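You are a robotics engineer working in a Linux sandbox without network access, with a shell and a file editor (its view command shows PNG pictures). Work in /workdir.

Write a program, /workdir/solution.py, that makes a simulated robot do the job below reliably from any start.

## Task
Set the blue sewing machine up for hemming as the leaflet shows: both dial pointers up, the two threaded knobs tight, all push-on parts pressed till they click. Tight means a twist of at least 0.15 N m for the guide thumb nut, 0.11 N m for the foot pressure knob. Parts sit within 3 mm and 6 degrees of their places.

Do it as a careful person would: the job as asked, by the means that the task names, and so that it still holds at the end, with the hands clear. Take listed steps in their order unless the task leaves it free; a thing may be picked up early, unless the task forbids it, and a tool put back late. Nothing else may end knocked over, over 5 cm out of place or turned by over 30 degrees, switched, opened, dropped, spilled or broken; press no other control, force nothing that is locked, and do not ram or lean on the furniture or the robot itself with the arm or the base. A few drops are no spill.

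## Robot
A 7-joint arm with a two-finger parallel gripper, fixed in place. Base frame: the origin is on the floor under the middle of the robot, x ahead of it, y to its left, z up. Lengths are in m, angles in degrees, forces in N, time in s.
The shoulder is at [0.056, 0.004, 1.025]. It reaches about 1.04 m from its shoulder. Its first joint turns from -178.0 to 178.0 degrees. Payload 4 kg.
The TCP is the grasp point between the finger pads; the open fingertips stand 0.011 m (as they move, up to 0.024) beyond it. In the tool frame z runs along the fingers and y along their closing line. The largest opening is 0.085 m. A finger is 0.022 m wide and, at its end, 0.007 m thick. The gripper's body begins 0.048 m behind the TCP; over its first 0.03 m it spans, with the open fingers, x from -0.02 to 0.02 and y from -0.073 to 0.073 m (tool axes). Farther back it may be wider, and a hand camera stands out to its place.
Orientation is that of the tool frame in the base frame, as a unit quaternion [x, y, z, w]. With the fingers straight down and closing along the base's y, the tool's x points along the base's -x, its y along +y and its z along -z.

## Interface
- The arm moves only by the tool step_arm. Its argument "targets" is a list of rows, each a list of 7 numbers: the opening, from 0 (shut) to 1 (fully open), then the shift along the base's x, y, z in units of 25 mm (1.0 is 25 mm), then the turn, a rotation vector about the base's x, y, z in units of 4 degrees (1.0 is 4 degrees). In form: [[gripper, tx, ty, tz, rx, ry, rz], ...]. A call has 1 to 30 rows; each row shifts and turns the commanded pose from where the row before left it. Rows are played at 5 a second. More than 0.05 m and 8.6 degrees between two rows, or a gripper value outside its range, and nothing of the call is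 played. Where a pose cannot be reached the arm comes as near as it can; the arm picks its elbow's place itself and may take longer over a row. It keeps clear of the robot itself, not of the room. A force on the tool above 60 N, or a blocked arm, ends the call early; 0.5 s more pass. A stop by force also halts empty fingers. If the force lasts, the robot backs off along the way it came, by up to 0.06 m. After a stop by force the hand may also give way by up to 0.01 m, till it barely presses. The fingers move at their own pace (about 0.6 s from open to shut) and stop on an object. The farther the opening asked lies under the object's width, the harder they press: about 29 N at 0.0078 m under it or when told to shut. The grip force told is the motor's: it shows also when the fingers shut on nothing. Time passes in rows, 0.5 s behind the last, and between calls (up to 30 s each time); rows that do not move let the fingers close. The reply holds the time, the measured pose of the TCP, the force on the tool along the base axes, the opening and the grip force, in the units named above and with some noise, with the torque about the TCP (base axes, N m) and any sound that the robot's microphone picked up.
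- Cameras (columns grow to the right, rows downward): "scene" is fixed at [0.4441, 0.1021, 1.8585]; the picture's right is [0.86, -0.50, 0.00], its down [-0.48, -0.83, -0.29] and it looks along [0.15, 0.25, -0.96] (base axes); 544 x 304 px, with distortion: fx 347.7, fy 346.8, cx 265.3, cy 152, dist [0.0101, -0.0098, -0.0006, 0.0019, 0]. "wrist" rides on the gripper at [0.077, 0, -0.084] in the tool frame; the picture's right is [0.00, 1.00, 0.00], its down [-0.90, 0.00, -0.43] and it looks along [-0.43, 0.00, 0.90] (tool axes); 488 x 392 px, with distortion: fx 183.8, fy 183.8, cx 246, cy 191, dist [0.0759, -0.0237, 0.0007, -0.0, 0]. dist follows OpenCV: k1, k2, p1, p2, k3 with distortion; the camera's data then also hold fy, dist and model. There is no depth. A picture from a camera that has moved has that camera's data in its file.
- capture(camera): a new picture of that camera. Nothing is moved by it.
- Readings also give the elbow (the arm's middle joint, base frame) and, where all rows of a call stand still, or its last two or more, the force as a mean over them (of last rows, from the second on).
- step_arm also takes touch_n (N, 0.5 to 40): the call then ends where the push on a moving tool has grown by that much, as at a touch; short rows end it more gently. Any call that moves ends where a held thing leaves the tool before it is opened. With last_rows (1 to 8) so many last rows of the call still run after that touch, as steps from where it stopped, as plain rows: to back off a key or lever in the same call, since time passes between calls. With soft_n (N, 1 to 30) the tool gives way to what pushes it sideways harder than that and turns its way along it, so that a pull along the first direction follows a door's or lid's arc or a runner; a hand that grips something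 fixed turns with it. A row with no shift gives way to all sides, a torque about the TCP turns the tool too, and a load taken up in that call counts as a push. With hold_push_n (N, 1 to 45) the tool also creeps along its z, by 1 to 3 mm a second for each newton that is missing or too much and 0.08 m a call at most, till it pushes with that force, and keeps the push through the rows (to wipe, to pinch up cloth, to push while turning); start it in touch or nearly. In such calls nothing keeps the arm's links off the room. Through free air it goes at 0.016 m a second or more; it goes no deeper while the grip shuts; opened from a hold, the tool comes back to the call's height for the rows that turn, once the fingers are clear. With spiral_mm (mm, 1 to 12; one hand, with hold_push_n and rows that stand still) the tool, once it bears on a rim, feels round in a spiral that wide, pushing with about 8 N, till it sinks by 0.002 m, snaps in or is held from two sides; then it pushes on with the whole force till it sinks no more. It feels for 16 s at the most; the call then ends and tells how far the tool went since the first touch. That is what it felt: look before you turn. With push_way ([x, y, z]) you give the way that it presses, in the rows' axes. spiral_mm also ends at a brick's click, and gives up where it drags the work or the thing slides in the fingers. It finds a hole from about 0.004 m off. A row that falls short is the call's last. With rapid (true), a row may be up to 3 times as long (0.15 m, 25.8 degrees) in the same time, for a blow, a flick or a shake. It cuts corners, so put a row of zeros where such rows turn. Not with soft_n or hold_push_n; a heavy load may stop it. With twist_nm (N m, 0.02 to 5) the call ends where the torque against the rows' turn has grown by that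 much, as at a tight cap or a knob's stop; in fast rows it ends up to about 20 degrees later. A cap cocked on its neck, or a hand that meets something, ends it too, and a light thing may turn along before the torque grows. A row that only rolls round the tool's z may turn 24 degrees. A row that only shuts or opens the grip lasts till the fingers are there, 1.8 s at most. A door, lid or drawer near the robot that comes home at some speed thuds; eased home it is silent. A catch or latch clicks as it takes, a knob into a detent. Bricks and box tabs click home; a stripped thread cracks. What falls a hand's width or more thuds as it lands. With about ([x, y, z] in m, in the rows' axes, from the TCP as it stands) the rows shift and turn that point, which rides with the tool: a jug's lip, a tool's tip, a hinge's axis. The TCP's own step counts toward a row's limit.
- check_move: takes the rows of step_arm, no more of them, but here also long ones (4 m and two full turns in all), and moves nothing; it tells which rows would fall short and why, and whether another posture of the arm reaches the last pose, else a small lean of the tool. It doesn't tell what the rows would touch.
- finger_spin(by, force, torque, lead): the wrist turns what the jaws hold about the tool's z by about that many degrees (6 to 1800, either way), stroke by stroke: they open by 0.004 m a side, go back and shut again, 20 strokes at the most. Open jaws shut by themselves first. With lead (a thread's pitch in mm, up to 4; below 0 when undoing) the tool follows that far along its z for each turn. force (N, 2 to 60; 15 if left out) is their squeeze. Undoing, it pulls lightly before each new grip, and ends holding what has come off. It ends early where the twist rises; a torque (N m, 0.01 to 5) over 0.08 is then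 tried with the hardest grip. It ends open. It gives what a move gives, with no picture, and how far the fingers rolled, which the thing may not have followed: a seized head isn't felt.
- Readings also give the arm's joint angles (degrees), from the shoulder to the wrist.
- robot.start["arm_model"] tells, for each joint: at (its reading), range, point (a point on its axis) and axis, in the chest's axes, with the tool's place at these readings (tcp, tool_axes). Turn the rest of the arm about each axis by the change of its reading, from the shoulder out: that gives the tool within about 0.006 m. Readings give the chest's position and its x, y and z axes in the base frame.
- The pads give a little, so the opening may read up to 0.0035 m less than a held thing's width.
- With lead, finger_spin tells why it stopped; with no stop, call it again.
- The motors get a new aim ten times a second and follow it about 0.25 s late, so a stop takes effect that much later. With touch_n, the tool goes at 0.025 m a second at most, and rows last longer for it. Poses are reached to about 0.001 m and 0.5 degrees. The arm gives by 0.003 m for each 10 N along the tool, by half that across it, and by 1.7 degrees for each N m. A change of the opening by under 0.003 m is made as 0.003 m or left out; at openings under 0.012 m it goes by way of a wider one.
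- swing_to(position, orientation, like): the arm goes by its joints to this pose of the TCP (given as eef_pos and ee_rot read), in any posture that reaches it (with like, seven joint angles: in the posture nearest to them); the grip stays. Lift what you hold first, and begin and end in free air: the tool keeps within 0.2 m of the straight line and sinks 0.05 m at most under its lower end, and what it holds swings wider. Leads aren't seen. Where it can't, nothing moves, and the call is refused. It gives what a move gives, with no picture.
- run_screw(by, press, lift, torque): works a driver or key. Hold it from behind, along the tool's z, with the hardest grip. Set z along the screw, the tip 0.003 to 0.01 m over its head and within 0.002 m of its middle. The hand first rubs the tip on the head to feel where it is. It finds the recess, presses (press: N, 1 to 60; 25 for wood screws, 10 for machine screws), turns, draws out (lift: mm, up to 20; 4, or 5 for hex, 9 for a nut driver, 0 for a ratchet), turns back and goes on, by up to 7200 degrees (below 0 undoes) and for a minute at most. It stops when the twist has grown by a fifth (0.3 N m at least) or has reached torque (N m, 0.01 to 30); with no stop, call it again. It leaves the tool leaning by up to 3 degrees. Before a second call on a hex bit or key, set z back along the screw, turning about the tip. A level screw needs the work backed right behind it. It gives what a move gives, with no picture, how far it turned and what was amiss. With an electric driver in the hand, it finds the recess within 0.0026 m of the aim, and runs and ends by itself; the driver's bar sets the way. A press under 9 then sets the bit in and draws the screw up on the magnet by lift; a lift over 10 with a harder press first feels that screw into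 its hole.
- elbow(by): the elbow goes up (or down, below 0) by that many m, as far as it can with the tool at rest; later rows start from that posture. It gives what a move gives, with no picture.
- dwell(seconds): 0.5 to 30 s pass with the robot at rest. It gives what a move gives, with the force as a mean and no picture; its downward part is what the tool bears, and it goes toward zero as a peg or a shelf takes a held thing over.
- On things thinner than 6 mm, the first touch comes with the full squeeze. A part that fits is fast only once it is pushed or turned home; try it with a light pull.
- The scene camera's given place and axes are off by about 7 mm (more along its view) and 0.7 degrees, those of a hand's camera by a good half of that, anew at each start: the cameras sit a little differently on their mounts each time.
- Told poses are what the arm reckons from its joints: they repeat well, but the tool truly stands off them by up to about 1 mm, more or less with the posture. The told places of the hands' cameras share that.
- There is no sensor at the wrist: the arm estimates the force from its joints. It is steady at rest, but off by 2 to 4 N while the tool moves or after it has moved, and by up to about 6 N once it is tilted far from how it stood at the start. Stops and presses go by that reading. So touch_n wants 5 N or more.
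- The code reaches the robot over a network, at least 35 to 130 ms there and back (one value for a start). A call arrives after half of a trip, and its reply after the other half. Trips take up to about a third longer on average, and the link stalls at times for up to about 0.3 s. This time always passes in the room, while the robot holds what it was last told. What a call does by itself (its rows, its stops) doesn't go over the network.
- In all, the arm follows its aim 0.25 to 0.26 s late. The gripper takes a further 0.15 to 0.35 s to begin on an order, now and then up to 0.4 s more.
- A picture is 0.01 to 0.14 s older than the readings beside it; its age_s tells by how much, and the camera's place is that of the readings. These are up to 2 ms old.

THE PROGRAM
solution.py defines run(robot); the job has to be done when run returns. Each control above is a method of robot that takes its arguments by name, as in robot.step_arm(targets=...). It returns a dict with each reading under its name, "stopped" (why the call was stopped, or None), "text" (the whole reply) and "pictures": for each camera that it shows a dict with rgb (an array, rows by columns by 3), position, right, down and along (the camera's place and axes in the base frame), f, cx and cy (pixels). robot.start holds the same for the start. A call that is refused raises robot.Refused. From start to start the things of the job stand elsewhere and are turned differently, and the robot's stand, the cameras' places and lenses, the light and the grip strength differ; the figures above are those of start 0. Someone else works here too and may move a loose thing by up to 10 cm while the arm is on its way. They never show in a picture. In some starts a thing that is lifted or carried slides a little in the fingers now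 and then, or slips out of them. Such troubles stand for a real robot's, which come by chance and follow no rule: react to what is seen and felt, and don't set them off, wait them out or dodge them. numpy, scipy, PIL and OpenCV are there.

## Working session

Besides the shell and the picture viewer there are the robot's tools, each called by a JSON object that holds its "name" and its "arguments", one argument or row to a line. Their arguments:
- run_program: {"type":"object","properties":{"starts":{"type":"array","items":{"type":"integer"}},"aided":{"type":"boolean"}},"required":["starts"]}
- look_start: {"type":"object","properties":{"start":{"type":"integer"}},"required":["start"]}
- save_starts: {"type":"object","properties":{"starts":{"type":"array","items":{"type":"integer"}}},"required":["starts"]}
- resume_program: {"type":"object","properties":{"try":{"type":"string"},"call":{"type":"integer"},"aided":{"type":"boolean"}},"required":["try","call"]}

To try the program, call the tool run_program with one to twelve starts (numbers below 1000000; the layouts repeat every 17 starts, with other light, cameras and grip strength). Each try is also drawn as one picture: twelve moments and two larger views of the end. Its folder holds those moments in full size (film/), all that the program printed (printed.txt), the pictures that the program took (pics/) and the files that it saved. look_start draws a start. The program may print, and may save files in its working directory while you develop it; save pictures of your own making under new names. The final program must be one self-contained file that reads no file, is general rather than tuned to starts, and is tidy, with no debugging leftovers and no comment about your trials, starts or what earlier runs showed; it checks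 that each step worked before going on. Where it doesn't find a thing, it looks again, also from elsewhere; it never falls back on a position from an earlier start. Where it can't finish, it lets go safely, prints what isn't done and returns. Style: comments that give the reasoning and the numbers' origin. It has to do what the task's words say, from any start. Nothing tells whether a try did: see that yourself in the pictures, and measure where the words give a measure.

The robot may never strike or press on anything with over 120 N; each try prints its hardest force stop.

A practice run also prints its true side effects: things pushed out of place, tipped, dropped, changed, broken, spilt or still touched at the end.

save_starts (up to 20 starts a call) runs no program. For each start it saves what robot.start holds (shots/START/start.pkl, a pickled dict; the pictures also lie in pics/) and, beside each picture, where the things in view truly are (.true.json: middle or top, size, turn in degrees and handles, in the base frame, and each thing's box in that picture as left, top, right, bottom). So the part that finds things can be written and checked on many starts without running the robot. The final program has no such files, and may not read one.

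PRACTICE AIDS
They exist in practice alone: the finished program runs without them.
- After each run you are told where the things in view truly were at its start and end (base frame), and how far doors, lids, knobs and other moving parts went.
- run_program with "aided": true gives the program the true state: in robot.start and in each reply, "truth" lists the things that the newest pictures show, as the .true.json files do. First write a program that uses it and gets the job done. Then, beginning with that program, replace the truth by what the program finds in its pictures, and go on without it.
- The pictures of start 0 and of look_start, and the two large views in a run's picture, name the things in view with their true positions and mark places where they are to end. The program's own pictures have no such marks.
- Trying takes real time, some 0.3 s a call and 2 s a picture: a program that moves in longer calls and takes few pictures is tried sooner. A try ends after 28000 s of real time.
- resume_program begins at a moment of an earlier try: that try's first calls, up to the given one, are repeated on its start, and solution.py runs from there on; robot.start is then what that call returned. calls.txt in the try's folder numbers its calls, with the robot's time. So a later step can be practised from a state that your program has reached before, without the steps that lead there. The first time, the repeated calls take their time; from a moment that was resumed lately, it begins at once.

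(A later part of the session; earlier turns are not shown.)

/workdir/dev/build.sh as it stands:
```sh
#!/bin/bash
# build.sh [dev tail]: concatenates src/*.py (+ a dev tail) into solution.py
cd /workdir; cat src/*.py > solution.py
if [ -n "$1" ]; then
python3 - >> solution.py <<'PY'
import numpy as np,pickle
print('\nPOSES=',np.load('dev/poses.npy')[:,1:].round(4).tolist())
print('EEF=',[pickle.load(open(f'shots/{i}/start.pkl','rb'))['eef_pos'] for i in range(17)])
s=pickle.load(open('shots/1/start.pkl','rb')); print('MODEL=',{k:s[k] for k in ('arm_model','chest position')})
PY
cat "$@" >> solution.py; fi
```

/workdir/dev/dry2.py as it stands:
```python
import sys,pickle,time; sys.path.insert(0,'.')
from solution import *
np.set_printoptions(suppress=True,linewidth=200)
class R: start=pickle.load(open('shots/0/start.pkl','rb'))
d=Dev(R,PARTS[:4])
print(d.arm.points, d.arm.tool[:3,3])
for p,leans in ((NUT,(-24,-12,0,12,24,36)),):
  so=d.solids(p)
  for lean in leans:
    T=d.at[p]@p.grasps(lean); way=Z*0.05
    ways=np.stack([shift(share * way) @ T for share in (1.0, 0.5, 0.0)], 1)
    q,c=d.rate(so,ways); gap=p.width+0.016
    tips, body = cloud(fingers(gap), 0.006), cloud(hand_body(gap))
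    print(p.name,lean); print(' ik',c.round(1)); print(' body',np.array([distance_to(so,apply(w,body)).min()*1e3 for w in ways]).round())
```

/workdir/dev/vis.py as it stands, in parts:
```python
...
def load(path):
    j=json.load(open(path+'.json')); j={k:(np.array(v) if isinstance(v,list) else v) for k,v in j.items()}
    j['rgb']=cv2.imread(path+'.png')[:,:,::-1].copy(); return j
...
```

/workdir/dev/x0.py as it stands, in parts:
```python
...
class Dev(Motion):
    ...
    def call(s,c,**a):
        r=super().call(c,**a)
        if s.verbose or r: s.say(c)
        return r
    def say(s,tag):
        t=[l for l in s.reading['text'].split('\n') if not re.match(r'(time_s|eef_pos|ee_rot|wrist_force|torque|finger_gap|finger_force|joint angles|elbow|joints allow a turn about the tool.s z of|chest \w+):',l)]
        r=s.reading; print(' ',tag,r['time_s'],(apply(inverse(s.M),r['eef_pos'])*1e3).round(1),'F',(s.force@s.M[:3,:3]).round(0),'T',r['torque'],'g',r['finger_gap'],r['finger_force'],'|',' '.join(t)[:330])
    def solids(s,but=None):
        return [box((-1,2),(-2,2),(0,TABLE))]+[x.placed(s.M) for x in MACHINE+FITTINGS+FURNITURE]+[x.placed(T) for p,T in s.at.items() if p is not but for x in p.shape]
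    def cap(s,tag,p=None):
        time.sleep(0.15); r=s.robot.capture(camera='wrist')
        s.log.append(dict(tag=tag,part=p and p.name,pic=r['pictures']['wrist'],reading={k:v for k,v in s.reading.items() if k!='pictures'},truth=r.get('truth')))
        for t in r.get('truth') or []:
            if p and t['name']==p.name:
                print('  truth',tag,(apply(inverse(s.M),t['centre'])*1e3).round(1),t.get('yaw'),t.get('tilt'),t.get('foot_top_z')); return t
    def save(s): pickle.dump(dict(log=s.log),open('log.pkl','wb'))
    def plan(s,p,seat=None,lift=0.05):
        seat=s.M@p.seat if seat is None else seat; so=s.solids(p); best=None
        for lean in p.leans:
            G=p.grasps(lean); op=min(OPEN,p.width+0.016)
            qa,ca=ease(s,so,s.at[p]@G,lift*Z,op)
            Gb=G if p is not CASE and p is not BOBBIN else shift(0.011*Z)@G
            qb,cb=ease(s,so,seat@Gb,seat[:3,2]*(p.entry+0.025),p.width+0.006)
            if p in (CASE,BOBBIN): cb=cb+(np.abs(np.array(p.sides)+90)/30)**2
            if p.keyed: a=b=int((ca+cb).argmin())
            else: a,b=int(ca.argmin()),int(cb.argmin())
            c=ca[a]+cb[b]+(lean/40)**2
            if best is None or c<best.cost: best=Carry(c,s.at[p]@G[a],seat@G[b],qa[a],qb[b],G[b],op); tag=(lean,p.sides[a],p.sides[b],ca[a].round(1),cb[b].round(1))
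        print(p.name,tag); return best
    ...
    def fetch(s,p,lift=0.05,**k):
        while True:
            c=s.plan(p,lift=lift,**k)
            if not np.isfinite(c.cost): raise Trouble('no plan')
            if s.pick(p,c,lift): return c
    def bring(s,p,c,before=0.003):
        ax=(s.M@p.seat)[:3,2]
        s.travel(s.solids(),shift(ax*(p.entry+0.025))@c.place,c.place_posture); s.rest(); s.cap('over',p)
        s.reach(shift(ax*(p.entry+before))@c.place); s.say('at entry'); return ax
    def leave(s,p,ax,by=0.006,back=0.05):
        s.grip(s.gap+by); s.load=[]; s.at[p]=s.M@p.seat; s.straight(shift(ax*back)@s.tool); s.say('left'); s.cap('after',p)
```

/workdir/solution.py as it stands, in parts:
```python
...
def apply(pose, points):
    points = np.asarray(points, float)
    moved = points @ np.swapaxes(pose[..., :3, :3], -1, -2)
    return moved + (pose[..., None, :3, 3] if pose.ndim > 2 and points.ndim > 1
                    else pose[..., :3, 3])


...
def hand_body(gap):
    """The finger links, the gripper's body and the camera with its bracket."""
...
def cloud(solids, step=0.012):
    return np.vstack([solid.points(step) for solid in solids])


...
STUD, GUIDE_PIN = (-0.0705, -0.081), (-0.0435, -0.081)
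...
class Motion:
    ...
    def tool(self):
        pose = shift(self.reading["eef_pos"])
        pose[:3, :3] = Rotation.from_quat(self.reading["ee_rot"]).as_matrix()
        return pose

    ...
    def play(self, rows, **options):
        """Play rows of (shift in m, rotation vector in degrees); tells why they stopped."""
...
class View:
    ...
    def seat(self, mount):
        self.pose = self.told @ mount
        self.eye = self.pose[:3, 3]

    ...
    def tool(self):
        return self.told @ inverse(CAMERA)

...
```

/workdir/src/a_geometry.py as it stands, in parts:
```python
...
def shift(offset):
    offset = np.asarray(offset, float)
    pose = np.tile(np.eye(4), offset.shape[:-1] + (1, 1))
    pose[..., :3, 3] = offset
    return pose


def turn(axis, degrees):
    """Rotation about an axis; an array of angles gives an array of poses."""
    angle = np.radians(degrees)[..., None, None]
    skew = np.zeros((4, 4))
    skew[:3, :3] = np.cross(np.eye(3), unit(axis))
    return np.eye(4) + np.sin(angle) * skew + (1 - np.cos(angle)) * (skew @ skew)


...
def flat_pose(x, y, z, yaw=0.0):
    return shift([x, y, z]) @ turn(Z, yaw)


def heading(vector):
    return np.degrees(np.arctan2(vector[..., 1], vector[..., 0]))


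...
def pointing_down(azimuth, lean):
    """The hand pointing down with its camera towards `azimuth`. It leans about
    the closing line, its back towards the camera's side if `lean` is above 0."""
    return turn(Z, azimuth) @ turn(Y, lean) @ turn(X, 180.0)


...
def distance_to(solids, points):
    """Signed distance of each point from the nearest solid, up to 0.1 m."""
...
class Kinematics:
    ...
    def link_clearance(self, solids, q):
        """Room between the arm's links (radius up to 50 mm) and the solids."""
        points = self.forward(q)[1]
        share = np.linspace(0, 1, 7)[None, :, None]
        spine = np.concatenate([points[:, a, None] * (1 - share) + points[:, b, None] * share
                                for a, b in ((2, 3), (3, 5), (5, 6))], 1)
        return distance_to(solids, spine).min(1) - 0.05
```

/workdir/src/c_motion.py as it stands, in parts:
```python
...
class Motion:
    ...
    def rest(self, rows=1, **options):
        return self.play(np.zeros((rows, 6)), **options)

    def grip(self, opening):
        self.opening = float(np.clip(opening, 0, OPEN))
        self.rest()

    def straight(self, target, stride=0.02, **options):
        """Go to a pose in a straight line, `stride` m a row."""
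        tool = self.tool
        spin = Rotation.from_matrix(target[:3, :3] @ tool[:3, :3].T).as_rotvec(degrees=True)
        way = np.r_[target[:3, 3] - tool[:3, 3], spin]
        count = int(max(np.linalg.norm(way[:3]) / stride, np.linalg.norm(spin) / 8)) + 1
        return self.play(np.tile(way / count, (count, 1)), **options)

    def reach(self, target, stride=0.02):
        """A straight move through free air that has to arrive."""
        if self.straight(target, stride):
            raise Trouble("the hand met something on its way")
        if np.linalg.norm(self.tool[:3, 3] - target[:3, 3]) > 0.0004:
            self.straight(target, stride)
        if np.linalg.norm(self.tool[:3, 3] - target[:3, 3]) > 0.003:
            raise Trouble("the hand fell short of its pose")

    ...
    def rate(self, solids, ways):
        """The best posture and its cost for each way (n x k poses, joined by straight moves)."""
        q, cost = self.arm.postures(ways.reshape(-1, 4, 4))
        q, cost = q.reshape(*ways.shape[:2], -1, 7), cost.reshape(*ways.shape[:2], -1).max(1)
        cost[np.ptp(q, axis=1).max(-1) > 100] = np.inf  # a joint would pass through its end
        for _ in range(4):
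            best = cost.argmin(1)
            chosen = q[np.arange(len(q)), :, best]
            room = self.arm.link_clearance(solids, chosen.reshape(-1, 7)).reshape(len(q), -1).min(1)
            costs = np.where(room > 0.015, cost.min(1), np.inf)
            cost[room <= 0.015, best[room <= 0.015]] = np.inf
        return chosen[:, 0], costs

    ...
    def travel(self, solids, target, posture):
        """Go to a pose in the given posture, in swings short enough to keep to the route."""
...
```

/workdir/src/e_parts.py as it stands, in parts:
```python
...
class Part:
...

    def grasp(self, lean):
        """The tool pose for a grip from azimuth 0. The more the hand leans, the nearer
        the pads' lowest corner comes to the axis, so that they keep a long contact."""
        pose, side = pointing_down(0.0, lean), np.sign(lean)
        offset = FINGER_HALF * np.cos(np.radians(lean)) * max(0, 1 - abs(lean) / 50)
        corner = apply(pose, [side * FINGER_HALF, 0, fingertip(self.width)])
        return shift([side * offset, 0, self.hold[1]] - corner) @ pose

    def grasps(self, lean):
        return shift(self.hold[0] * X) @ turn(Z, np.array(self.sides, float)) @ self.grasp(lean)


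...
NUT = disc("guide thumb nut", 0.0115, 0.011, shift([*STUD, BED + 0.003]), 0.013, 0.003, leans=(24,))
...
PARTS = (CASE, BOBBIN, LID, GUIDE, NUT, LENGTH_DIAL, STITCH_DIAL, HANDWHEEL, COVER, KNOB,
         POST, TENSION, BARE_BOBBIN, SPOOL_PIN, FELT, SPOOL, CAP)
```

```bash
cd /workdir
python3 - <<'EOF'
import re
s=open('/workdir/src/a_geometry.py').read()
s=s.replace('''"""Room between the arm's links (radius up to 50 mm) and the solids."""''','''"""Room between the solids and the arm's links, which taper at the wrist."""''')
s=s.replace('''        return distance_to(solids, spine).min(1) - 0.05''','''        radius = np.r_[np.full(14, 0.058), 0.058, 0.052, 0.046, np.full(4, 0.04)]
        return (distance_to(solids, spine) - radius).min(1)''')
open('/workdir/src/a_geometry.py','w').write(s)
s=open('/workdir/src/c_motion.py').read()
s=s.replace('room > 0.015','room > 0.006').replace('room <= 0.015','room <= 0.006')
open('/workdir/src/c_motion.py','w').write(s)
s=open('/workdir/dev/x0.py').read()
s=s.replace("if s.verbose or r: s.say(c)","if s.verbose or r or 'heard' in s.reading['text']: s.say(c)")
s=s.replace("def plan(s,p,seat=None,lift=0.05):","def plan(s,p,seat=None,lift=0.05,leans=None):").replace("for lean in p.leans:","for lean in leans or p.leans:")
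s=s.replace("    def leave(","""    def restow(s,p,xy,yaw=0,leans=(0,6,-6,12,-12,-24,-36)):
        T=s.M@flat_pose(*xy,0,yaw); c=s.fetch(p,seat=T,leans=leans)
        s.travel(s.solids(),shift(0.04*Z)@c.place,c.place_posture); s.reach(shift(0.006*Z)@c.place); s.straight(shift(0.0005*Z)@c.place,0.003)
        s.leave(p,Z,0.012); s.at[p]=T
    def leave(""")
open('/workdir/dev/x0.py','w').write(s)
EOF
cat > dev/t2.py <<'EOF'
def run(robot):
    d=Dev(robot,PARTS[:4]); d.opening=0.01
    try:
        p=NUT; d.restow(p,(-0.025,-0.15))
        c=d.fetch(p); ax=d.bring(p,c)
        d.straight(c.place,0.002,touch_n=6); d.say('touch'); d.cap('in',p)
        d.rest(4,hold_push_n=6,push_way=[0,0,-1]); d.say('push'); d.cap('in',p)
    except Trouble as e: print('TROUBLE',e)
    d.save()
EOF
dev/build.sh dev/x0.py dev/t2.py; python3 dev/dry2.py | sed -n 8,20p
```

```text
guide thumb nut -24
 ik [inf inf inf inf inf inf inf inf inf inf 0.2 0.  inf inf inf inf inf inf inf inf inf inf inf inf]
 body [ -1.   1.   8.  -2.  -8.  -9.  -6.   2.   5.  -1.  -5. -11. -18. -16. -28. -28. -29. -32. -34. -32. -28. -15. -15.  -7.]
guide thumb nut -12
 ik [inf inf inf inf inf inf inf inf inf 0.5 0.  0.  0.  inf inf inf inf inf inf inf inf inf inf 0.1]
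 body [ -6.  -3.  -7. -11. -12. -16. -17. -12.  -6.  -3.  -5. -10. -11. -17. -13. -17. -18. -23. -24. -18.  -9. -15. -14.  -8.]
guide thumb nut 0
 ik [0.  0.  0.  0.1 0.9 0.4 0.  0.  0.  0.  0.  0.  0.  0.  0.  0.  0.  0.  0.  0.  0.  0.  0.  0. ]
 body [-10. -22. -14. -27. -26. -30. -33. -31. -27. -18. -10.  -8. -10.  -7.  -3.   2.   1.   2.   1.   1.  -5.  -8. -10.  -8.]
guide thumb nut 12
 ik [0.  inf inf inf inf inf inf inf inf inf inf 0.1 inf inf inf inf inf inf inf inf inf 0.5 0.  0. ]
 body [-11. -25. -27. -28. -31. -33. -33. -33. -33. -33. -14.  -8.  -6.  -3. -16. -19. -19. -16. -19. -19. -11.  -3.  -5. -10.]
guide thumb nut 24
```

```bash
cd /workdir && cat > dev/t3.py <<'EOF'
def run(robot):
    d=Dev(robot,PARTS[:4]); d.grip(0.0)
    try:
        for az,x,y0,z,n in ((-90,-0.03,-0.11,0.095,0.042),(90,-0.03,-0.15,0.1,0.05),(0,-0.05,-0.12,0.105,0.04)):
            T=d.M@shift([x,y0,z])@pointing_down(az,0)
            q,c=d.rate(d.solids(),T[None,None]); d.travel(d.solids(),T,q[0]); d.rest(2)
            d.straight(shift(d.M[:3,1]*n)@T,0.002,touch_n=6); d.say(f'probe {az}')
            d.straight(T)
    except Trouble as e: print('TROUBLE',e)
EOF
dev/build.sh dev/x0.py dev/t3.py
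```

```text
(no output)
```

{"name": "resume_program", "arguments": {
  "try": "014_start0",
  "call": 102,
  "aided": true
}}

```text
start 0: the program ran to its end; ended at 218 s after 14 calls; force stops 0; side effects: none; picture: runs/015_start0/film.png
truly, at the start (base frame, m): bobbin case middle [0.5, 0.193, 0.747], turned -52.0 degrees; wound bobbin middle [0.316, 0.232, 0.746], turned -114.0 degrees; hem guide middle [0.282, 0.324, 0.748], turned -43.0 degrees; top cover middle [0.442, 0.152, 0.746], turned -45.0 degrees; spool felt middle [0.361, 0.395, 0.754], turned -45.0 degrees; hemming thread spool middle [0.757, 0.159, 0.768], turned -158.0 degrees; bare steel bobbin middle [0.621, 0.072, 0.746], turned 153.0 degrees; bobbin cover middle [0.314, 0.442, 0.758], turned -45.0 degrees; guide thumb nut middle [0.614, 0.414, 0.745], turned -27.0 degrees; stitch dial middle [0.649, 0.008, 0.749], turned -11.0 degrees; length dial middle [0.703, 0.099, 0.749], turned -109.0 degrees; small handwheel middle [0.825, 0.207, 0.751], turned 77.0 degrees; foot pressure knob middle [0.366, 0.284, 0.749], turned -101.0 degrees; thread guide post middle [0.356, 0.491, 0.766], turned -45.0 degrees; tension wheel middle [0.35, 0.156, 0.747], turned 55.0 degrees; spool pin middle [0.406, 0.442, 0.791], turned -45.0 degrees
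truly, at the end (base frame, m): hem guide middle [0.512, 0.271, 0.803], turned -44.0 degrees; top cover middle [0.442, 0.152, 0.746], turned -45.0 degrees; spool felt middle [0.361, 0.395, 0.754], turned -45.0 degrees; hemming thread spool middle [0.757, 0.159, 0.768], turned -158.0 degrees; bare steel bobbin middle [0.621, 0.072, 0.746], turned 153.0 degrees; bobbin cover middle [0.464, 0.322, 0.797], turned -45.0 degrees; guide thumb nut middle [0.614, 0.414, 0.745], turned -27.0 degrees; stitch dial middle [0.649, 0.008, 0.749], turned -11.0 degrees; length dial middle [0.703, 0.099, 0.749], turned -109.0 degrees; small handwheel middle [0.825, 0.207, 0.751], turned 77.0 degrees; foot pressure knob middle [0.366, 0.284, 0.749], turned -101.0 degrees; thread guide post middle [0.356, 0.491, 0.766], turned -45.0 degrees; tension wheel middle [0.35, 0.156, 0.747], turned 55.0 degrees; spool pin middle [0.406, 0.442, 0.791], turned -45.0 degrees; spool cap middle [0.704, 0.391, 0.747], turned 150.0 degrees; pin rack middle [0.353, 0.438, 0.749], turned -45.0 degrees
  step_arm 191.5 [-29.8 -85.3  95. ] F [-0.  0.  2.] T [0.05, 0.07, -0.06] g 0.0 23.5 | stopped in row 15: the force on the tool changed by as much as was asked; the commanded pose now lies on the row's line, as far along as the tool got
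  probe -90 191.5 [-29.8 -85.3  95. ] F [-0.  0.  2.] T [0.05, 0.07, -0.06] g 0.0 23.5 | stopped in row 15: the force on the tool changed by as much as was asked; the commanded pose now lies on the row's line, as far along as the tool got
  step_arm 206.1 [ -29.8 -128.6   99.4] F [-0.  2.  0.] T [-0.12, 0.14, -0.11] g 0.0 23.1 | stopped in row 14: the force on the tool changed by as much as was asked; the commanded pose now lies on the row's line, as far along as the tool got
  probe 90 206.1 [ -29.8 -128.6   99.4] F [-0.  2.  0.] T [-0.12, 0.14, -0.11] g 0.0 23.1 | stopped in row 14: the force on the tool changed by as much as was asked; the commanded pose now lies on the row's line, as far along as the tool got
  step_arm 217.2 [-48.6 -93.5 105.4] F [-1.  1.  1.] T [-0.05, -0.02, -0.08] g 0.0 23.4 | stopped in row 16: the force on the tool changed by as much as was asked; the commanded pose now lies on the row's line, as far along as the tool got
  probe 0 217.2 [-48.6 -93.5 105.4] F [-1.  1.  1.] T [-0.05, -0.02, -0.08] g 0.0 23.4 | stopped in row 16: the force on the tool changed by as much as was asked; the commanded pose now lies on the row's line, as far along as the tool got
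```

```bash
cd /workdir
python3 - <<'EOF'
s=open('/workdir/src/e_parts.py').read()
s=s.replace("def grasp(self, lean):","def grasp(self, lean, aside=0.0):").replace("return shift([side * offset, 0, self.hold[1]] - corner) @ pose","return shift([side * offset + aside, 0, self.hold[1]] - corner) @ pose")
s=s.replace("def grasps(self, lean):","def grasps(self, lean, aside=0.0):").replace("@ self.grasp(lean)\n","@ self.grasp(lean, aside)\n")
open('/workdir/src/e_parts.py','w').write(s)
s=open('/workdir/dev/x0.py').read()
s=s.replace("G=p.grasps(lean);","lean,aside=lean if isinstance(lean,tuple) else (lean,0); G=p.grasps(lean,aside);").replace("leans=(0,6,-6,12,-12,-24,-36))","leans=(0,(0,0.006),(0,-0.006),6,-6,12,-12,-24,-36))").replace("tag=(lean,","tag=(lean,aside,")
open('/workdir/dev/x0.py','w').write(s)
EOF
dev/build.sh dev/x0.py dev/t2.py
```

```text
(no output)
```

{"name": "resume_program", "arguments": {
  "try": "014_start0",
  "call": 102,
  "aided": true
}}

```text
start 0: the program ran to its end; ended at 256 s after 43 calls; force stops 0; side effects: hm nut is still touched; picture: runs/016_start0/film.png
truly, at the start (base frame, m): bobbin case middle [0.5, 0.193, 0.747], turned -52.0 degrees; wound bobbin middle [0.316, 0.232, 0.746], turned -114.0 degrees; hem guide middle [0.282, 0.324, 0.748], turned -43.0 degrees; top cover middle [0.442, 0.152, 0.746], turned -45.0 degrees; spool felt middle [0.361, 0.395, 0.754], turned -45.0 degrees; hemming thread spool middle [0.757, 0.159, 0.768], turned -158.0 degrees; bare steel bobbin middle [0.621, 0.072, 0.746], turned 153.0 degrees; bobbin cover middle [0.314, 0.442, 0.758], turned -45.0 degrees; guide thumb nut middle [0.614, 0.414, 0.745], turned -27.0 degrees; stitch dial middle [0.649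, 0.008, 0.749], turned -11.0 degrees; length dial middle [0.703, 0.099, 0.749], turned -109.0 degrees; small handwheel middle [0.825, 0.207, 0.751], turned 77.0 degrees; foot pressure knob middle [0.366, 0.284, 0.749], turned -101.0 degrees; thread guide post middle [0.356, 0.491, 0.766], turned -45.0 degrees; tension wheel middle [0.35, 0.156, 0.747], turned 55.0 degrees; spool pin middle [0.406, 0.442, 0.791], turned -45.0 degrees
truly, at the end (base frame, m): hem guide middle [0.512, 0.271, 0.803], turned -44.0 degrees; top cover middle [0.442, 0.152, 0.746], turned -45.0 degrees; spool felt middle [0.361, 0.395, 0.754], turned -45.0 degrees; hemming thread spool middle [0.757, 0.159, 0.768], turned -158.0 degrees; bare steel bobbin middle [0.621, 0.072, 0.746], turned 153.0 degrees; bobbin cover middle [0.464, 0.322, 0.797], turned -45.0 degrees; guide thumb nut middle [0.513, 0.27, 0.809], turned 151.0 degrees; stitch dial middle [0.649, 0.008, 0.749], turned -11.0 degrees; length dial middle [0.703, 0.099, 0.749], turned -109.0 degrees; small handwheel middle [0.825, 0.207, 0.751], turned 77.0 degrees; foot pressure knob middle [0.366, 0.284, 0.749], turned -101.0 degrees; thread guide post middle [0.356, 0.491, 0.766], turned -45.0 degrees; spool pin middle [0.406, 0.442, 0.791], turned -45.0 degrees; spool cap middle [0.704, 0.391, 0.747], turned 150.0 degrees; pin rack middle [0.353, 0.438, 0.749], turned -45.0 degrees; leaflet middle [0.788, 0.585, 1.043], turned -44.0 degrees
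guide thumb nut (0, 0.006, 105, -90, np.float64(2.1), np.float64(0.0))
  truth hover [-100.5   92.4    5. ] -27.0 0 [0.74, 0.751]
  down 207.0 [-103.4   97.4   27.5] F [0. 2. 1.] T [-0.07, 0.13, -0.09] g 0.0389 0.0 | 
  grip 209.3 [-103.4   97.4   27.6] F [1. 2. 1.] T [-0.03, 0.17, -0.08] g 0.0223 28.8 | mean force: [1.67, 0.72, 1.05]
  truth held [-99.8  93.1  55. ] -26.0 0 [0.79, 0.801]
  left 233.1 [ -25.  -155.9   77.8] F [-0.  1.  0.] T [-0.1, -0.07, -0.01] g 0.0344 0.1 | 
  truth after [ -25.5 -150.8    5. ] 120.0 0 [0.74, 0.751]
guide thumb nut (24, 0, -90, -60, np.float64(0.1), np.float64(1.2))
  truth hover [ -25.5 -150.8    5. ] 120.0 0 [0.74, 0.751]
  down 242.1 [ -25.  -154.9   29.3] F [-1.  1.  1.] T [-0.2, 0.04, -0.09] g 0.0392 0.0 | 
  grip 244.6 [ -25.  -154.6   29.3] F [-0.  1.  1.] T [-0.23, 0.08, -0.1] g 0.0223 28.2 | mean force: [0.53, 1.11, 0.49]
  truth held [ -24.8 -151.5   56. ] 121.0 1 [0.79, 0.801]
  truth over [-69.4 -81.5 102. ] 151.0 0 [0.836, 0.847]
  at entry 252.4 [-68.4 -84.6 103.7] F [-0.  1.  0.] T [-0.05, 0.11, -0.18] g 0.0223 28.9 | 
  step_arm 254.6 [-67.8 -84.6  93.5] F [-1.  2.  1.] T [-0.1, 0.18, 0.01] g 0.0223 28.8 | stopped in row 8: the force on the tool changed by as much as was asked; the commanded pose now lies on the row's line, as far along as the tool got
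  touch 254.6 [-67.8 -84.6  93.5] F [-1.  2.  1.] T [-0.1, 0.18, 0.01] g 0.0223 28.8 | stopped in row 8: the force on the tool changed by as much as was asked; the commanded pose now lies on the row's line, as far along as the tool got
  truth in [-70.1 -80.8  69. ] 151.0 0 [0.804, 0.815]
  push 256.1 [-67.8 -84.6  93.5] F [-1.  0.  6.] T [-0.12, 0.24, -0.01] g 0.0223 28.1 | mean force: [-0.5, 1.19, 5.15]
  truth in [-70.1 -80.8  69. ] 151.0 0 [0.804, 0.815]
```

```bash
cd /workdir && cat > dev/t4.py <<'EOF'
def run(robot):
    d=Dev(robot,PARTS[:4]); d.opening=0.0; p=NUT
    ax=apply(d.M,[*STUD,0.069])
    def spin(by,**k):
        n=int(abs(by)/8.5)+1; ab=ax-d.tool[:3,3]; ab[2]=0
        return d.play(np.tile([0,0,0,0,0,by/n],(n,1)),about=ab.tolist(),**k)
    try:
        for k in range(14):
            r=spin(-65,twist_nm=0.2,hold_push_n=3,push_way=[0,0,-1]); d.say('turned'); 
            if k%3==0 or r: d.cap('in',p)
            if r: break
            d.grip(0.031); spin(65); d.grip(0.0)
    except Trouble as e: print('TROUBLE',e)
EOF
dev/build.sh dev/x0.py dev/t4.py; cat > dev/dry2.py <<'EOF'
import sys,pickle,time; sys.path.insert(0,'.')
from solution import *
np.set_printoptions(suppress=True,linewidth=200)
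class R: start=pickle.load(open('shots/0/start.pkl','rb'))
d=Dev(R,PARTS[:4]); p=NUT
so=d.solids(p); print(np.array(p.sides))
for lean in (12,24,30,36,-36,-48):
    T=d.M@p.seat@p.grasps(lean); gap=p.width+0.008
    q,c=d.rate(so,T[:,None]); body=cloud(hand_body(gap),0.006)
    print(lean,np.array([distance_to(so,apply(w,body)).min()*1e3 for w in T]).round()); print('   ',c.round(1))
EOF
python3 dev/dry2.py; tail -1 runs/016_start0/calls.txt
```

```text
[-180 -165 -150 -135 -120 -105  -90  -75  -60  -45  -30  -15    0   15   30   45   60   75   90  105  120  135  150  165]
12 [-18. -17. -11.  -6.   1.  10.  12.  10.  10.  -2. -11. -17. -18. -25. -25. -34. -34. -33. -32. -32. -25. -28. -25. -24.]
    [0.  0.  0.  0.  0.  0.2 0.  0.  0.  0.  0.  0.  0.  0.  inf inf inf inf inf inf inf inf inf inf]
24 [-18. -15.  -8.  -1.  11.  23.  26.  29.  22.   8.  -5. -12. -18. -24. -25. -32. -33. -33. -33. -33. -29. -28. -25. -24.]
    [inf 0.  0.  0.  0.1 0.2 0.2 0.  0.  0.  0.  0.  0.  inf inf inf inf inf inf inf inf inf inf inf]
30 [-19. -14.  -8.   2.  15.  23.  24.  27.  26.  13.  -1. -11. -18. -25. -26. -33. -34. -33. -33. -33. -33. -28. -28. -25.]
    [inf 0.  0.  0.  0.1 0.3 0.2 0.  0.  0.  0.  0.  0.  inf inf inf inf inf inf inf inf inf inf inf]
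36 [-26. -15.  -7.   6.  20.  20.  21.  26.  31.  18.   2.  -9. -18. -33. -33. -34. -33. -33. -32. -33. -33. -28. -28. -22.]
    [inf 0.  0.  0.  0.  0.2 0.  0.  0.  0.  0.  0.  0.2 inf inf inf inf inf inf inf inf inf inf inf]
-36 [-18. -26. -29. -34. -33. -33. -32. -33. -33. -28. -28. -22. -26. -15.  -7.   6.  20.  20.  21.  23.  22.  18.   2.  -9.]
    [0.2 inf inf inf inf inf inf inf inf inf inf inf inf 0.  0.  0.  0.  0.2 0.  0.  0.  0.  0.  0. ]
-48 [-16. -27. -33. -34. -34. -33. -33. -33. -33. -28. -27. -25. -27. -15.  -1.  13.  13.  13.  16.  24.  28.  26.   9.  -4.]
    [inf inf inf inf inf inf inf inf inf inf inf inf inf 0.  0.  0.2 0.6 1.  0.6 0.2 0.  0.  0.  0. ]
145 256.3 s capture
```

{"name": "resume_program", "arguments": {
  "try": "016_start0",
  "call": 145,
  "aided": true
}}

```text
start 0: the program ran to its end; ended at 353 s after 61 calls; force stops 0; side effects: hm guide is still touched; hm nut is still touched; picture: runs/017_start0/film.png
truly, at the start (base frame, m): bobbin case middle [0.5, 0.193, 0.747], turned -52.0 degrees; wound bobbin middle [0.316, 0.232, 0.746], turned -114.0 degrees; hem guide middle [0.282, 0.324, 0.748], turned -43.0 degrees; top cover middle [0.442, 0.152, 0.746], turned -45.0 degrees; spool felt middle [0.361, 0.395, 0.754], turned -45.0 degrees; hemming thread spool middle [0.757, 0.159, 0.768], turned -158.0 degrees; bare steel bobbin middle [0.621, 0.072, 0.746], turned 153.0 degrees; bobbin cover middle [0.314, 0.442, 0.758], turned -45.0 degrees; guide thumb nut middle [0.614, 0.414, 0.745], turned -27.0 degrees; stitch dial middle [0.649, 0.008, 0.749], turned -11.0 degrees; length dial middle [0.703, 0.099, 0.749], turned -109.0 degrees; small handwheel middle [0.825, 0.207, 0.751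], turned 77.0 degrees; foot pressure knob middle [0.366, 0.284, 0.749], turned -101.0 degrees; thread guide post middle [0.356, 0.491, 0.766], turned -45.0 degrees; tension wheel middle [0.35, 0.156, 0.747], turned 55.0 degrees; spool pin middle [0.406, 0.442, 0.791], turned -45.0 degrees
truly, at the end (base frame, m): hem guide middle [0.513, 0.27, 0.803], turned -43.0 degrees; top cover middle [0.442, 0.152, 0.746], turned -45.0 degrees; spool felt middle [0.361, 0.395, 0.754], turned -45.0 degrees; hemming thread spool middle [0.757, 0.159, 0.768], turned -158.0 degrees; bare steel bobbin middle [0.621, 0.072, 0.746], turned 153.0 degrees; bobbin cover middle [0.464, 0.322, 0.797], turned -45.0 degrees; guide thumb nut middle [0.513, 0.27, 0.807], turned -33.0 degrees; stitch dial middle [0.649, 0.008, 0.749], turned -11.0 degrees; length dial middle [0.703, 0.099, 0.749], turned -109.0 degrees; small handwheel middle [0.825, 0.207, 0.751], turned 77.0 degrees; foot pressure knob middle [0.366, 0.284, 0.749], turned -101.0 degrees; thread guide post middle [0.356, 0.491, 0.766], turned -45.0 degrees; spool pin middle [0.406, 0.442, 0.791], turned -45.0 degrees; spool cap middle [0.704, 0.391, 0.747], turned 150.0 degrees; pin rack middle [0.353, 0.438, 0.749], turned -45.0 degrees
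  turned 258.5 [-73.  -84.6  93.1] F [-2.  3.  1.] T [-0.04, -0.04, -0.15] g 0.0223 28.7 | 
  truth in [-70.1 -80.8  69. ] 86.0 0 [0.804, 0.815]
  turned 265.4 [-73.5 -84.8  91.8] F [-1.  2.  3.] T [-0.13, 0.22, -0.07] g 0.022 29.0 | 
  turned 272.5 [-74.1 -85.7  89.7] F [-1.  1.  1.] T [-0.11, 0.05, -0.09] g 0.0223 28.6 | 
  turned 279.3 [-74.2 -85.8  88.2] F [0. 3. 4.] T [0.0, 0.16, -0.16] g 0.0223 28.5 | 
  truth in [-70.1 -80.8  69. ] -110.0 0 [0.803, 0.814]
  turned 286.6 [-74.7 -86.8  86.7] F [2. 5. 2.] T [-0.16, 0.11, -0.23] g 0.0223 29.2 | 
  turned 293.5 [-75.4 -87.5  85. ] F [1. 3. 4.] T [-0.17, 0.24, -0.21] g 0.0223 28.7 | 
  turned 300.3 [-76.3 -88.9  84.2] F [1. 3. 1.] T [0.06, 0.0, -0.12] g 0.0223 29.0 | 
  truth in [-70.1 -80.8  68. ] 57.0 0 [0.803, 0.814]
  turned 307.4 [-77.2 -90.2  84.2] F [-1.  2.  3.] T [-0.06, 0.2, -0.1] g 0.0223 28.7 | 
  turned 314.0 [-77.6 -90.8  84.2] F [-1.  2.  2.] T [-0.19, 0.23, -0.13] g 0.022 28.9 | 
  turned 320.9 [-77.4 -90.6  84.3] F [0. 2. 2.] T [0.08, 0.4, -0.2] g 0.0223 28.6 | 
  truth in [-70.1 -80.8  68. ] -134.0 0 [0.802, 0.813]
  turned 327.8 [-77.4 -90.3  84.2] F [-2.  3.  2.] T [0.05, 0.06, -0.07] g 0.0223 28.3 | 
  turned 334.6 [-77.6 -90.9  84. ] F [-2.  2.  2.] T [-0.14, 0.23, -0.1] g 0.0223 28.6 | 
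  turned 341.4 [-77.3 -90.4  84.1] F [-4.  2.  1.] T [-0.15, 0.26, -0.11] g 0.0223 28.7 | 
  truth in [-70.1 -80.8  67. ] 31.0 0 [0.802, 0.813]
  turned 348.3 [-77.5 -90.7  84.1] F [-1. -2.  3.] T [0.2, 0.19, 0.03] g 0.0223 28.6 |
```

```bash
cd /workdir
python3 - <<'EOF'
s=open('/workdir/src/c_motion.py').read()
old=s[s.index("    def straight("):s.index("    def reach(")]
new='''    def follow(self, poses, **options):
        """Go through the poses, one a row."""
        poses = np.array([self.tool, *poses])
        spins = Rotation.from_matrix(poses[1:, :3, :3] @ np.swapaxes(poses[:-1, :3, :3], 1, 2))
        rows = np.hstack([np.diff(poses[:, :3, 3], axis=0), spins.as_rotvec(degrees=True)])
        return self.play(rows, **options)

'''+old
s=s.replace(old,new)
open('/workdir/src/c_motion.py','w').write(s)
EOF
cat > dev/t5.py <<'EOF'
def run(robot):
    d=Dev(robot,PARTS[:4]); p=NUT; d.grip(0.031)
    h=0.0037
    pose=lambda az,h: d.M@shift(h*Z)@p.seat@turn(Z,az)@p.grasp(24)
    try:
        d.reach(pose(-122,h+0.002),0.004)
        for k in range(30):
            d.follow([pose(a,h) for a in np.linspace(-122,-47,5)[1:]]+[pose(-47,h)],rapid=True); 
            if k<2: d.say('back')
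            d.grip(0.0); t0=d.reading['torque'][2]
            r=d.follow([pose(a,max(0,h+(a+47)/360*0.0009)) for a in np.linspace(-47,-122,11)[1:]],twist_nm=0.18); h=max(0,h-75/360*0.0009)
            if k%4==0 or r: d.say(f'turned {k} {t0}'); d.cap('in',p)
            if r: d.rest(3); d.say('rest'); break
            d.grip(0.031)
    except Trouble as e: print('TROUBLE',e)
EOF
dev/build.sh dev/x0.py dev/t5.py; tail -1 runs/017_start0/calls.txt
```

```text
206 353.0 s step_arm
```

{"name": "resume_program", "arguments": {
  "try": "017_start0",
  "call": 206,
  "aided": true
}}

```text
start 0: the program ran to its end; ended at 477 s after 76 calls; force stops 0; side effects: hm nut is still touched; picture: runs/018_start0/film.png
truly, at the start (base frame, m): bobbin case middle [0.5, 0.193, 0.747], turned -52.0 degrees; wound bobbin middle [0.316, 0.232, 0.746], turned -114.0 degrees; hem guide middle [0.282, 0.324, 0.748], turned -43.0 degrees; top cover middle [0.442, 0.152, 0.746], turned -45.0 degrees; spool felt middle [0.361, 0.395, 0.754], turned -45.0 degrees; hemming thread spool middle [0.757, 0.159, 0.768], turned -158.0 degrees; bare steel bobbin middle [0.621, 0.072, 0.746], turned 153.0 degrees; bobbin cover middle [0.314, 0.442, 0.758], turned -45.0 degrees; guide thumb nut middle [0.614, 0.414, 0.745], turned -27.0 degrees; stitch dial middle [0.649, 0.008, 0.749], turned -11.0 degrees; length dial middle [0.703, 0.099, 0.749], turned -109.0 degrees; small handwheel middle [0.825, 0.207, 0.751], turned 77.0 degrees; foot pressure knob middle [0.366, 0.284, 0.749], turned -101.0 degrees; thread guide post middle [0.356, 0.491, 0.766], turned -45.0 degrees; tension wheel middle [0.35, 0.156, 0.747], turned 55.0 degrees; spool pin middle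 [0.406, 0.442, 0.791], turned -45.0 degrees
truly, at the end (base frame, m): hem guide middle [0.513, 0.27, 0.803], turned -43.0 degrees; top cover middle [0.442, 0.152, 0.746], turned -45.0 degrees; spool felt middle [0.361, 0.395, 0.754], turned -45.0 degrees; hemming thread spool middle [0.757, 0.159, 0.768], turned -158.0 degrees; bare steel bobbin middle [0.621, 0.072, 0.746], turned 153.0 degrees; bobbin cover middle [0.464, 0.322, 0.797], turned -45.0 degrees; guide thumb nut middle [0.513, 0.27, 0.803], turned 139.0 degrees; stitch dial middle [0.649, 0.008, 0.749], turned -11.0 degrees; length dial middle [0.703, 0.099, 0.749], turned -109.0 degrees; small handwheel middle [0.825, 0.207, 0.751], turned 77.0 degrees; thread guide post middle [0.356, 0.491, 0.766], turned -45.0 degrees; tension wheel middle [0.35, 0.156, 0.747], turned 55.0 degrees; spool pin middle [0.406, 0.442, 0.791], turned -45.0 degrees; spool cap middle [0.704, 0.391, 0.747], turned 150.0 degrees; pin rack middle [0.353, 0.438, 0.749], turned -45.0 degrees; leaflet middle [0.788, 0.585, 1.043], turned -44.0 degrees
  back 359.1 [-66.  -85.6  91.5] F [ 0.  1. -0.] T [-0.07, 0.06, -0.05] g 0.0311 0.1 | 
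  turned 0 -0.07 362.8 [-73.7 -85.7  91.2] F [ 1. -1.  2.] T [-0.07, 0.11, -0.18] g 0.0223 28.8 | 
  truth in [-70.1 -80.8  67. ] -108.0 0 [0.801, 0.812]
  back 366.3 [-66.9 -84.7  91.1] F [-0.  0.  0.] T [-0.02, 0.12, -0.02] g 0.0311 0.1 | 
  turned 4 -0.03 391.9 [-73.  -84.4  89.8] F [3. 2. 0.] T [0.1, 0.2, -0.07] g 0.0223 28.8 | 
  truth in [-70.1 -80.8  66. ] -46.0 0 [0.8, 0.811]
  turned 8 0.0 419.4 [-73.2 -85.1  89.8] F [ 2.  5. -1.] T [0.05, 0.13, -0.11] g 0.0223 28.6 | 
  truth in [-70.1 -80.8  65. ] 15.0 0 [0.8, 0.811]
  turned 12 0.1 447.2 [-73.1 -85.   89.3] F [ 2.  3. -0.] T [-0.01, 0.02, -0.09] g 0.0223 28.8 | 
  truth in [-70.1 -80.8  64. ] 75.0 0 [0.799, 0.81]
  step_arm 475.5 [-73.7 -85.7  87.8] F [ 2.  1. -1.] T [0.09, 0.09, -0.04] g 0.0223 28.8 | stopped in row 10: the torque grew by the amount asked; the commanded pose is now the measured one
  turned 16 -0.07 475.5 [-73.7 -85.7  87.8] F [ 2.  1. -1.] T [0.09, 0.09, -0.04] g 0.0223 28.8 | stopped in row 10: the torque grew by the amount asked; the commanded pose is now the measured one
  truth in [-70.1 -80.8  63. ] 139.0 0 [0.798, 0.809]
  rest 476.9 [-73.7 -85.7  87.8] F [2. 1. 0.] T [0.06, 0.17, -0.05] g 0.0223 28.6 | mean force: [1.86, -0.6, -0.39]
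```

```bash
cd /workdir && cat > dev/t6.py <<'EOF'
def run(robot):
    d=Dev(robot,PARTS[:4]); p=NUT; d.grip(0.031)
    pose=lambda az,h=0: d.M@shift(h*Z)@p.seat@turn(Z,az)@p.grasp(24)
    d.follow([pose(a) for a in np.linspace(-122,-50,10)[1:]]); d.reach(pose(-50)); d.grip(0); d.rest(3); d.say('0')
    ab=apply(d.M,[*STUD,0.063])-d.tool[:3,3]; ab[2]=0
    for k in range(22):
        d.play(np.array([[0,0,0,0,0,-1.5]]*2+[[0]*6]*2),about=ab.tolist())
        r=robot.capture(camera='wrist') if k%2 else {}
        print(k,round(heading(-d.tool[:3,1]),1),d.reading['torque'],[t['yaw'] for t in r.get('truth',[]) if t['name']==p.name])
EOF
dev/build.sh dev/x0.py dev/t6.py; tail -1 runs/018_start0/calls.txt
```

```text
282 476.9 s step_arm
```

{"name": "resume_program", "arguments": {
  "try": "018_start0",
  "call": 282,
  "aided": true
}}

```text
start 0: the program ran to its end; ended at 514 s after 39 calls; force stops 0; side effects: hm nut is still touched; picture: runs/019_start0/film.png
truly, at the start (base frame, m): bobbin case middle [0.5, 0.193, 0.747], turned -52.0 degrees; wound bobbin middle [0.316, 0.232, 0.746], turned -114.0 degrees; hem guide middle [0.282, 0.324, 0.748], turned -43.0 degrees; top cover middle [0.442, 0.152, 0.746], turned -45.0 degrees; spool felt middle [0.361, 0.395, 0.754], turned -45.0 degrees; hemming thread spool middle [0.757, 0.159, 0.768], turned -158.0 degrees; bare steel bobbin middle [0.621, 0.072, 0.746], turned 153.0 degrees; bobbin cover middle [0.314, 0.442, 0.758], turned -45.0 degrees; guide thumb nut middle [0.614, 0.414, 0.745], turned -27.0 degrees; stitch dial middle [0.649, 0.008, 0.749], turned -11.0 degrees; length dial middle [0.703, 0.099, 0.749], turned -109.0 degrees; small handwheel middle [0.825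, 0.207, 0.751], turned 77.0 degrees; foot pressure knob middle [0.366, 0.284, 0.749], turned -101.0 degrees; thread guide post middle [0.356, 0.491, 0.766], turned -45.0 degrees; tension wheel middle [0.35, 0.156, 0.747], turned 55.0 degrees; spool pin middle [0.406, 0.442, 0.791], turned -45.0 degrees
truly, at the end (base frame, m): hem guide middle [0.513, 0.27, 0.803], turned -43.0 degrees; top cover middle [0.442, 0.152, 0.746], turned -45.0 degrees; spool felt middle [0.361, 0.395, 0.754], turned -45.0 degrees; hemming thread spool middle [0.757, 0.159, 0.768], turned -158.0 degrees; bare steel bobbin middle [0.621, 0.072, 0.746], turned 153.0 degrees; bobbin cover middle [0.464, 0.322, 0.797], turned -45.0 degrees; guide thumb nut middle [0.513, 0.27, 0.803], turned 134.0 degrees; stitch dial middle [0.649, 0.008, 0.749], turned -11.0 degrees; length dial middle [0.703, 0.099, 0.749], turned -109.0 degrees; small handwheel middle [0.825, 0.207, 0.751], turned 77.0 degrees; thread guide post middle [0.356, 0.491, 0.766], turned -45.0 degrees; tension wheel middle [0.35, 0.156, 0.747], turned 55.0 degrees; spool pin middle [0.406, 0.442, 0.791], turned -45.0 degrees; spool cap middle [0.704, 0.391, 0.747], turned 150.0 degrees; pin rack middle [0.353, 0.438, 0.749], turned -45.0 degrees; leaflet middle [0.788, 0.585, 1.043], turned -44.0 degrees
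  0 484.1 [-67.2 -84.   88.1] F [-1.  3.  0.] T [0.06, 0.02, -0.04] g 0.0223 28.6 | mean force: [2.47, 3.27, -0.14]
0 -7.8 [0.1, 0.13, 0.05] []
1 -10.8 [-0.1, 0.12, 0.18] [138.0]
2 -13.5 [0.06, 0.18, 0.16] []
3 -16.7 [-0.01, 0.04, 0.15] [137.0]
4 -19.6 [-0.12, 0.06, 0.11] []
5 -22.6 [-0.01, 0.27, 0.07] [137.0]
6 -25.6 [0.02, 0.14, 0.06] []
7 -28.7 [0.12, 0.11, 0.05] [136.0]
8 -31.8 [-0.07, 0.09, 0.03] []
9 -34.6 [-0.12, 0.27, 0.09] [136.0]
10 -37.7 [-0.13, 0.1, 0.11] []
11 -40.5 [-0.23, 0.07, 0.06] [136.0]
12 -43.5 [-0.14, 0.03, 0.1] []
13 -46.4 [-0.11, 0.1, 0.12] [135.0]
14 -49.8 [-0.04, 0.13, -0.08] []
15 -52.8 [-0.01, 0.17, -0.06] [135.0]
16 -55.7 [-0.23, 0.06, -0.16] []
17 -58.5 [0.18, 0.09, -0.13] [135.0]
18 -61.3 [-0.04, 0.22, -0.03] []
19 -64.6 [-0.14, 0.05, -0.02] [135.0]
20 -67.7 [-0.14, 0.19, -0.09] []
21 -70.4 [-0.02, 0.25, -0.14] [134.0]
```

```bash
cd /workdir && cat > dev/t6.py <<'EOF'
def run(robot):
    d=Dev(robot,PARTS[:4]); p=NUT; d.grip(0.031)
    pose=lambda az,h=0: d.M@shift(h*Z)@p.seat@turn(Z,az)@p.grasp(24)
    def tz(n=4):
        o=[]
        for _ in range(n): d.call('dwell',seconds=0.5); o.append(d.reading['torque'][2])
        return o
    for h,rate,by in ((0,1.5,-15),(0,7.5,-30),(-0.002,3,-15),(-0.002,3,15)):
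        d.follow([pose(a,h) for a in np.linspace(heading(-d.tool[:3,1])+45-90,-70,10)[1:]]); d.reach(pose(-70,h)); a=tz(2); d.grip(0); b=tz(2)
        ab=apply(d.M,[*STUD,0.063])-d.tool[:3,3]; ab[2]=0
        d.play(np.array([[0,0,0,0,0,np.sign(by)*rate]]*int(abs(by)/rate)),about=ab.tolist()); c=[d.reading['torque'][2]]+tz(); F=d.force
        d.grip(0.031); e=tz()
        print(h,rate,by,a,b,c,e,F,d.force,[t['yaw'] for t in robot.capture(camera='wrist').get('truth',[]) if t['name']==p.name])
EOF
dev/build.sh dev/x0.py dev/t6.py
```

```text
(no output)
```

{"name": "resume_program", "arguments": {
  "try": "018_start0",
  "call": 282,
  "aided": true
}}

```text
start 0: the program ran to its end; ended at 559 s after 76 calls; force stops 0; side effects: none; picture: runs/020_start0/film.png
truly, at the start (base frame, m): bobbin case middle [0.5, 0.193, 0.747], turned -52.0 degrees; wound bobbin middle [0.316, 0.232, 0.746], turned -114.0 degrees; hem guide middle [0.282, 0.324, 0.748], turned -43.0 degrees; top cover middle [0.442, 0.152, 0.746], turned -45.0 degrees; spool felt middle [0.361, 0.395, 0.754], turned -45.0 degrees; hemming thread spool middle [0.757, 0.159, 0.768], turned -158.0 degrees; bare steel bobbin middle [0.621, 0.072, 0.746], turned 153.0 degrees; bobbin cover middle [0.314, 0.442, 0.758], turned -45.0 degrees; guide thumb nut middle [0.614, 0.414, 0.745], turned -27.0 degrees; stitch dial middle [0.649, 0.008, 0.749], turned -11.0 degrees; length dial middle [0.703, 0.099, 0.749], turned -109.0 degrees; small handwheel middle [0.825, 0.207, 0.751], turned 77.0 degrees; foot pressure knob middle [0.366, 0.284, 0.749], turned -101.0 degrees; thread guide post middle [0.356, 0.491, 0.766], turned -45.0 degrees; tension wheel middle [0.35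, 0.156, 0.747], turned 55.0 degrees; spool pin middle [0.406, 0.442, 0.791], turned -45.0 degrees
truly, at the end (base frame, m): hem guide middle [0.513, 0.27, 0.803], turned -43.0 degrees; top cover middle [0.442, 0.152, 0.746], turned -45.0 degrees; spool felt middle [0.361, 0.395, 0.754], turned -45.0 degrees; hemming thread spool middle [0.757, 0.159, 0.768], turned -158.0 degrees; bare steel bobbin middle [0.621, 0.072, 0.746], turned 153.0 degrees; bobbin cover middle [0.464, 0.322, 0.797], turned -45.0 degrees; guide thumb nut middle [0.513, 0.27, 0.803], turned 135.0 degrees; stitch dial middle [0.649, 0.008, 0.749], turned -11.0 degrees; length dial middle [0.703, 0.099, 0.749], turned -109.0 degrees; small handwheel middle [0.825, 0.207, 0.751], turned 77.0 degrees; foot pressure knob middle [0.366, 0.284, 0.749], turned -101.0 degrees; thread guide post middle [0.356, 0.491, 0.766], turned -45.0 degrees; tension wheel middle [0.35, 0.156, 0.747], turned 55.0 degrees; spool pin middle [0.406, 0.442, 0.791], turned -45.0 degrees; spool cap middle [0.704, 0.391, 0.747], turned 150.0 degrees; pin rack middle [0.353, 0.438, 0.749], turned -45.0 degrees
0 1.5 -15 [0.0, -0.02] [-0.02, 0.0] [0.11, 0.01, -0.01, -0.03, 0.06] [-0.05, -0.03, -0.05, -0.04] [ 1.1  0.9 -1.3] [ 1.4  0.8 -1.3] [136.0]
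0 7.5 -30 [-0.02, -0.04] [-0.05, -0.04] [-0.02, -0.04, -0.02, -0.13, -0.22] [-0.1, -0.11, -0.1, -0.1] [ 1.1  0.3 -1.2] [ 0.9 -0.2 -1.4] [135.0]
-0.002 3 -15 [0.05, 0.05] [-0.09, -0.04] [0.2, 0.01, 0.06, 0.08, 0.16] [-0.03, -0.04, -0.04, -0.05] [ 4.   2.9 -0.1] [2.5 1.  0.1] [134.0]
-0.002 3 15 [0.0, 0.01] [-0.04, -0.01] [-0.19, -0.05, -0.04, -0.03, -0.11] [-0.02, -0.04, -0.03, -0.03] [-0.2  0.7 -1. ] [ 0.   0.8 -1. ] [135.0]
```

```bash
cd /workdir && cat > dev/t6.py <<'EOF'
def run(robot):
    d=Dev(robot,PARTS[:4]); p=NUT; d.grip(0.031)
    pose=lambda az,h=0: d.M@shift(h*Z)@p.seat@turn(Z,az)@p.grasp(24)
    d.say=lambda t:None
    for shut,rate,tw in ((0,3,0.05),(0,3,0.1),(1,3,0.2),(1,3,0.25),(1,3,0.3),(1,3,0.4),(1,7.5,0.3),(1,7.5,0.4),(1,7.5,0.5)):
        d.follow([pose(a) for a in np.linspace(heading(-d.tool[:3,1])+45-90,-70,10)[1:]]); d.reach(pose(-70))
        if shut: d.grip(0)
        ab=apply(d.M,[*STUD,0.063])-d.tool[:3,3]; ab[2]=0; t=d.reading['torque'][2]
        r=d.play(np.array([[0,0,0,0,0,-rate]]*int(30/rate)),about=ab.tolist(),twist_nm=tw); c=d.reading['torque'][2]; a=heading(-d.tool[:3,1])+45-90
        d.grip(0.031)
        print(shut,rate,tw,bool(r),round(a,1),t,c,d.reading['torque'][2],[t['yaw'] for t in robot.capture(camera='wrist').get('truth',[]) if t['name']==p.name],d.heard.count('heard'))
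EOF
dev/build.sh dev/x0.py dev/t6.py
```

```text
(no output)
```

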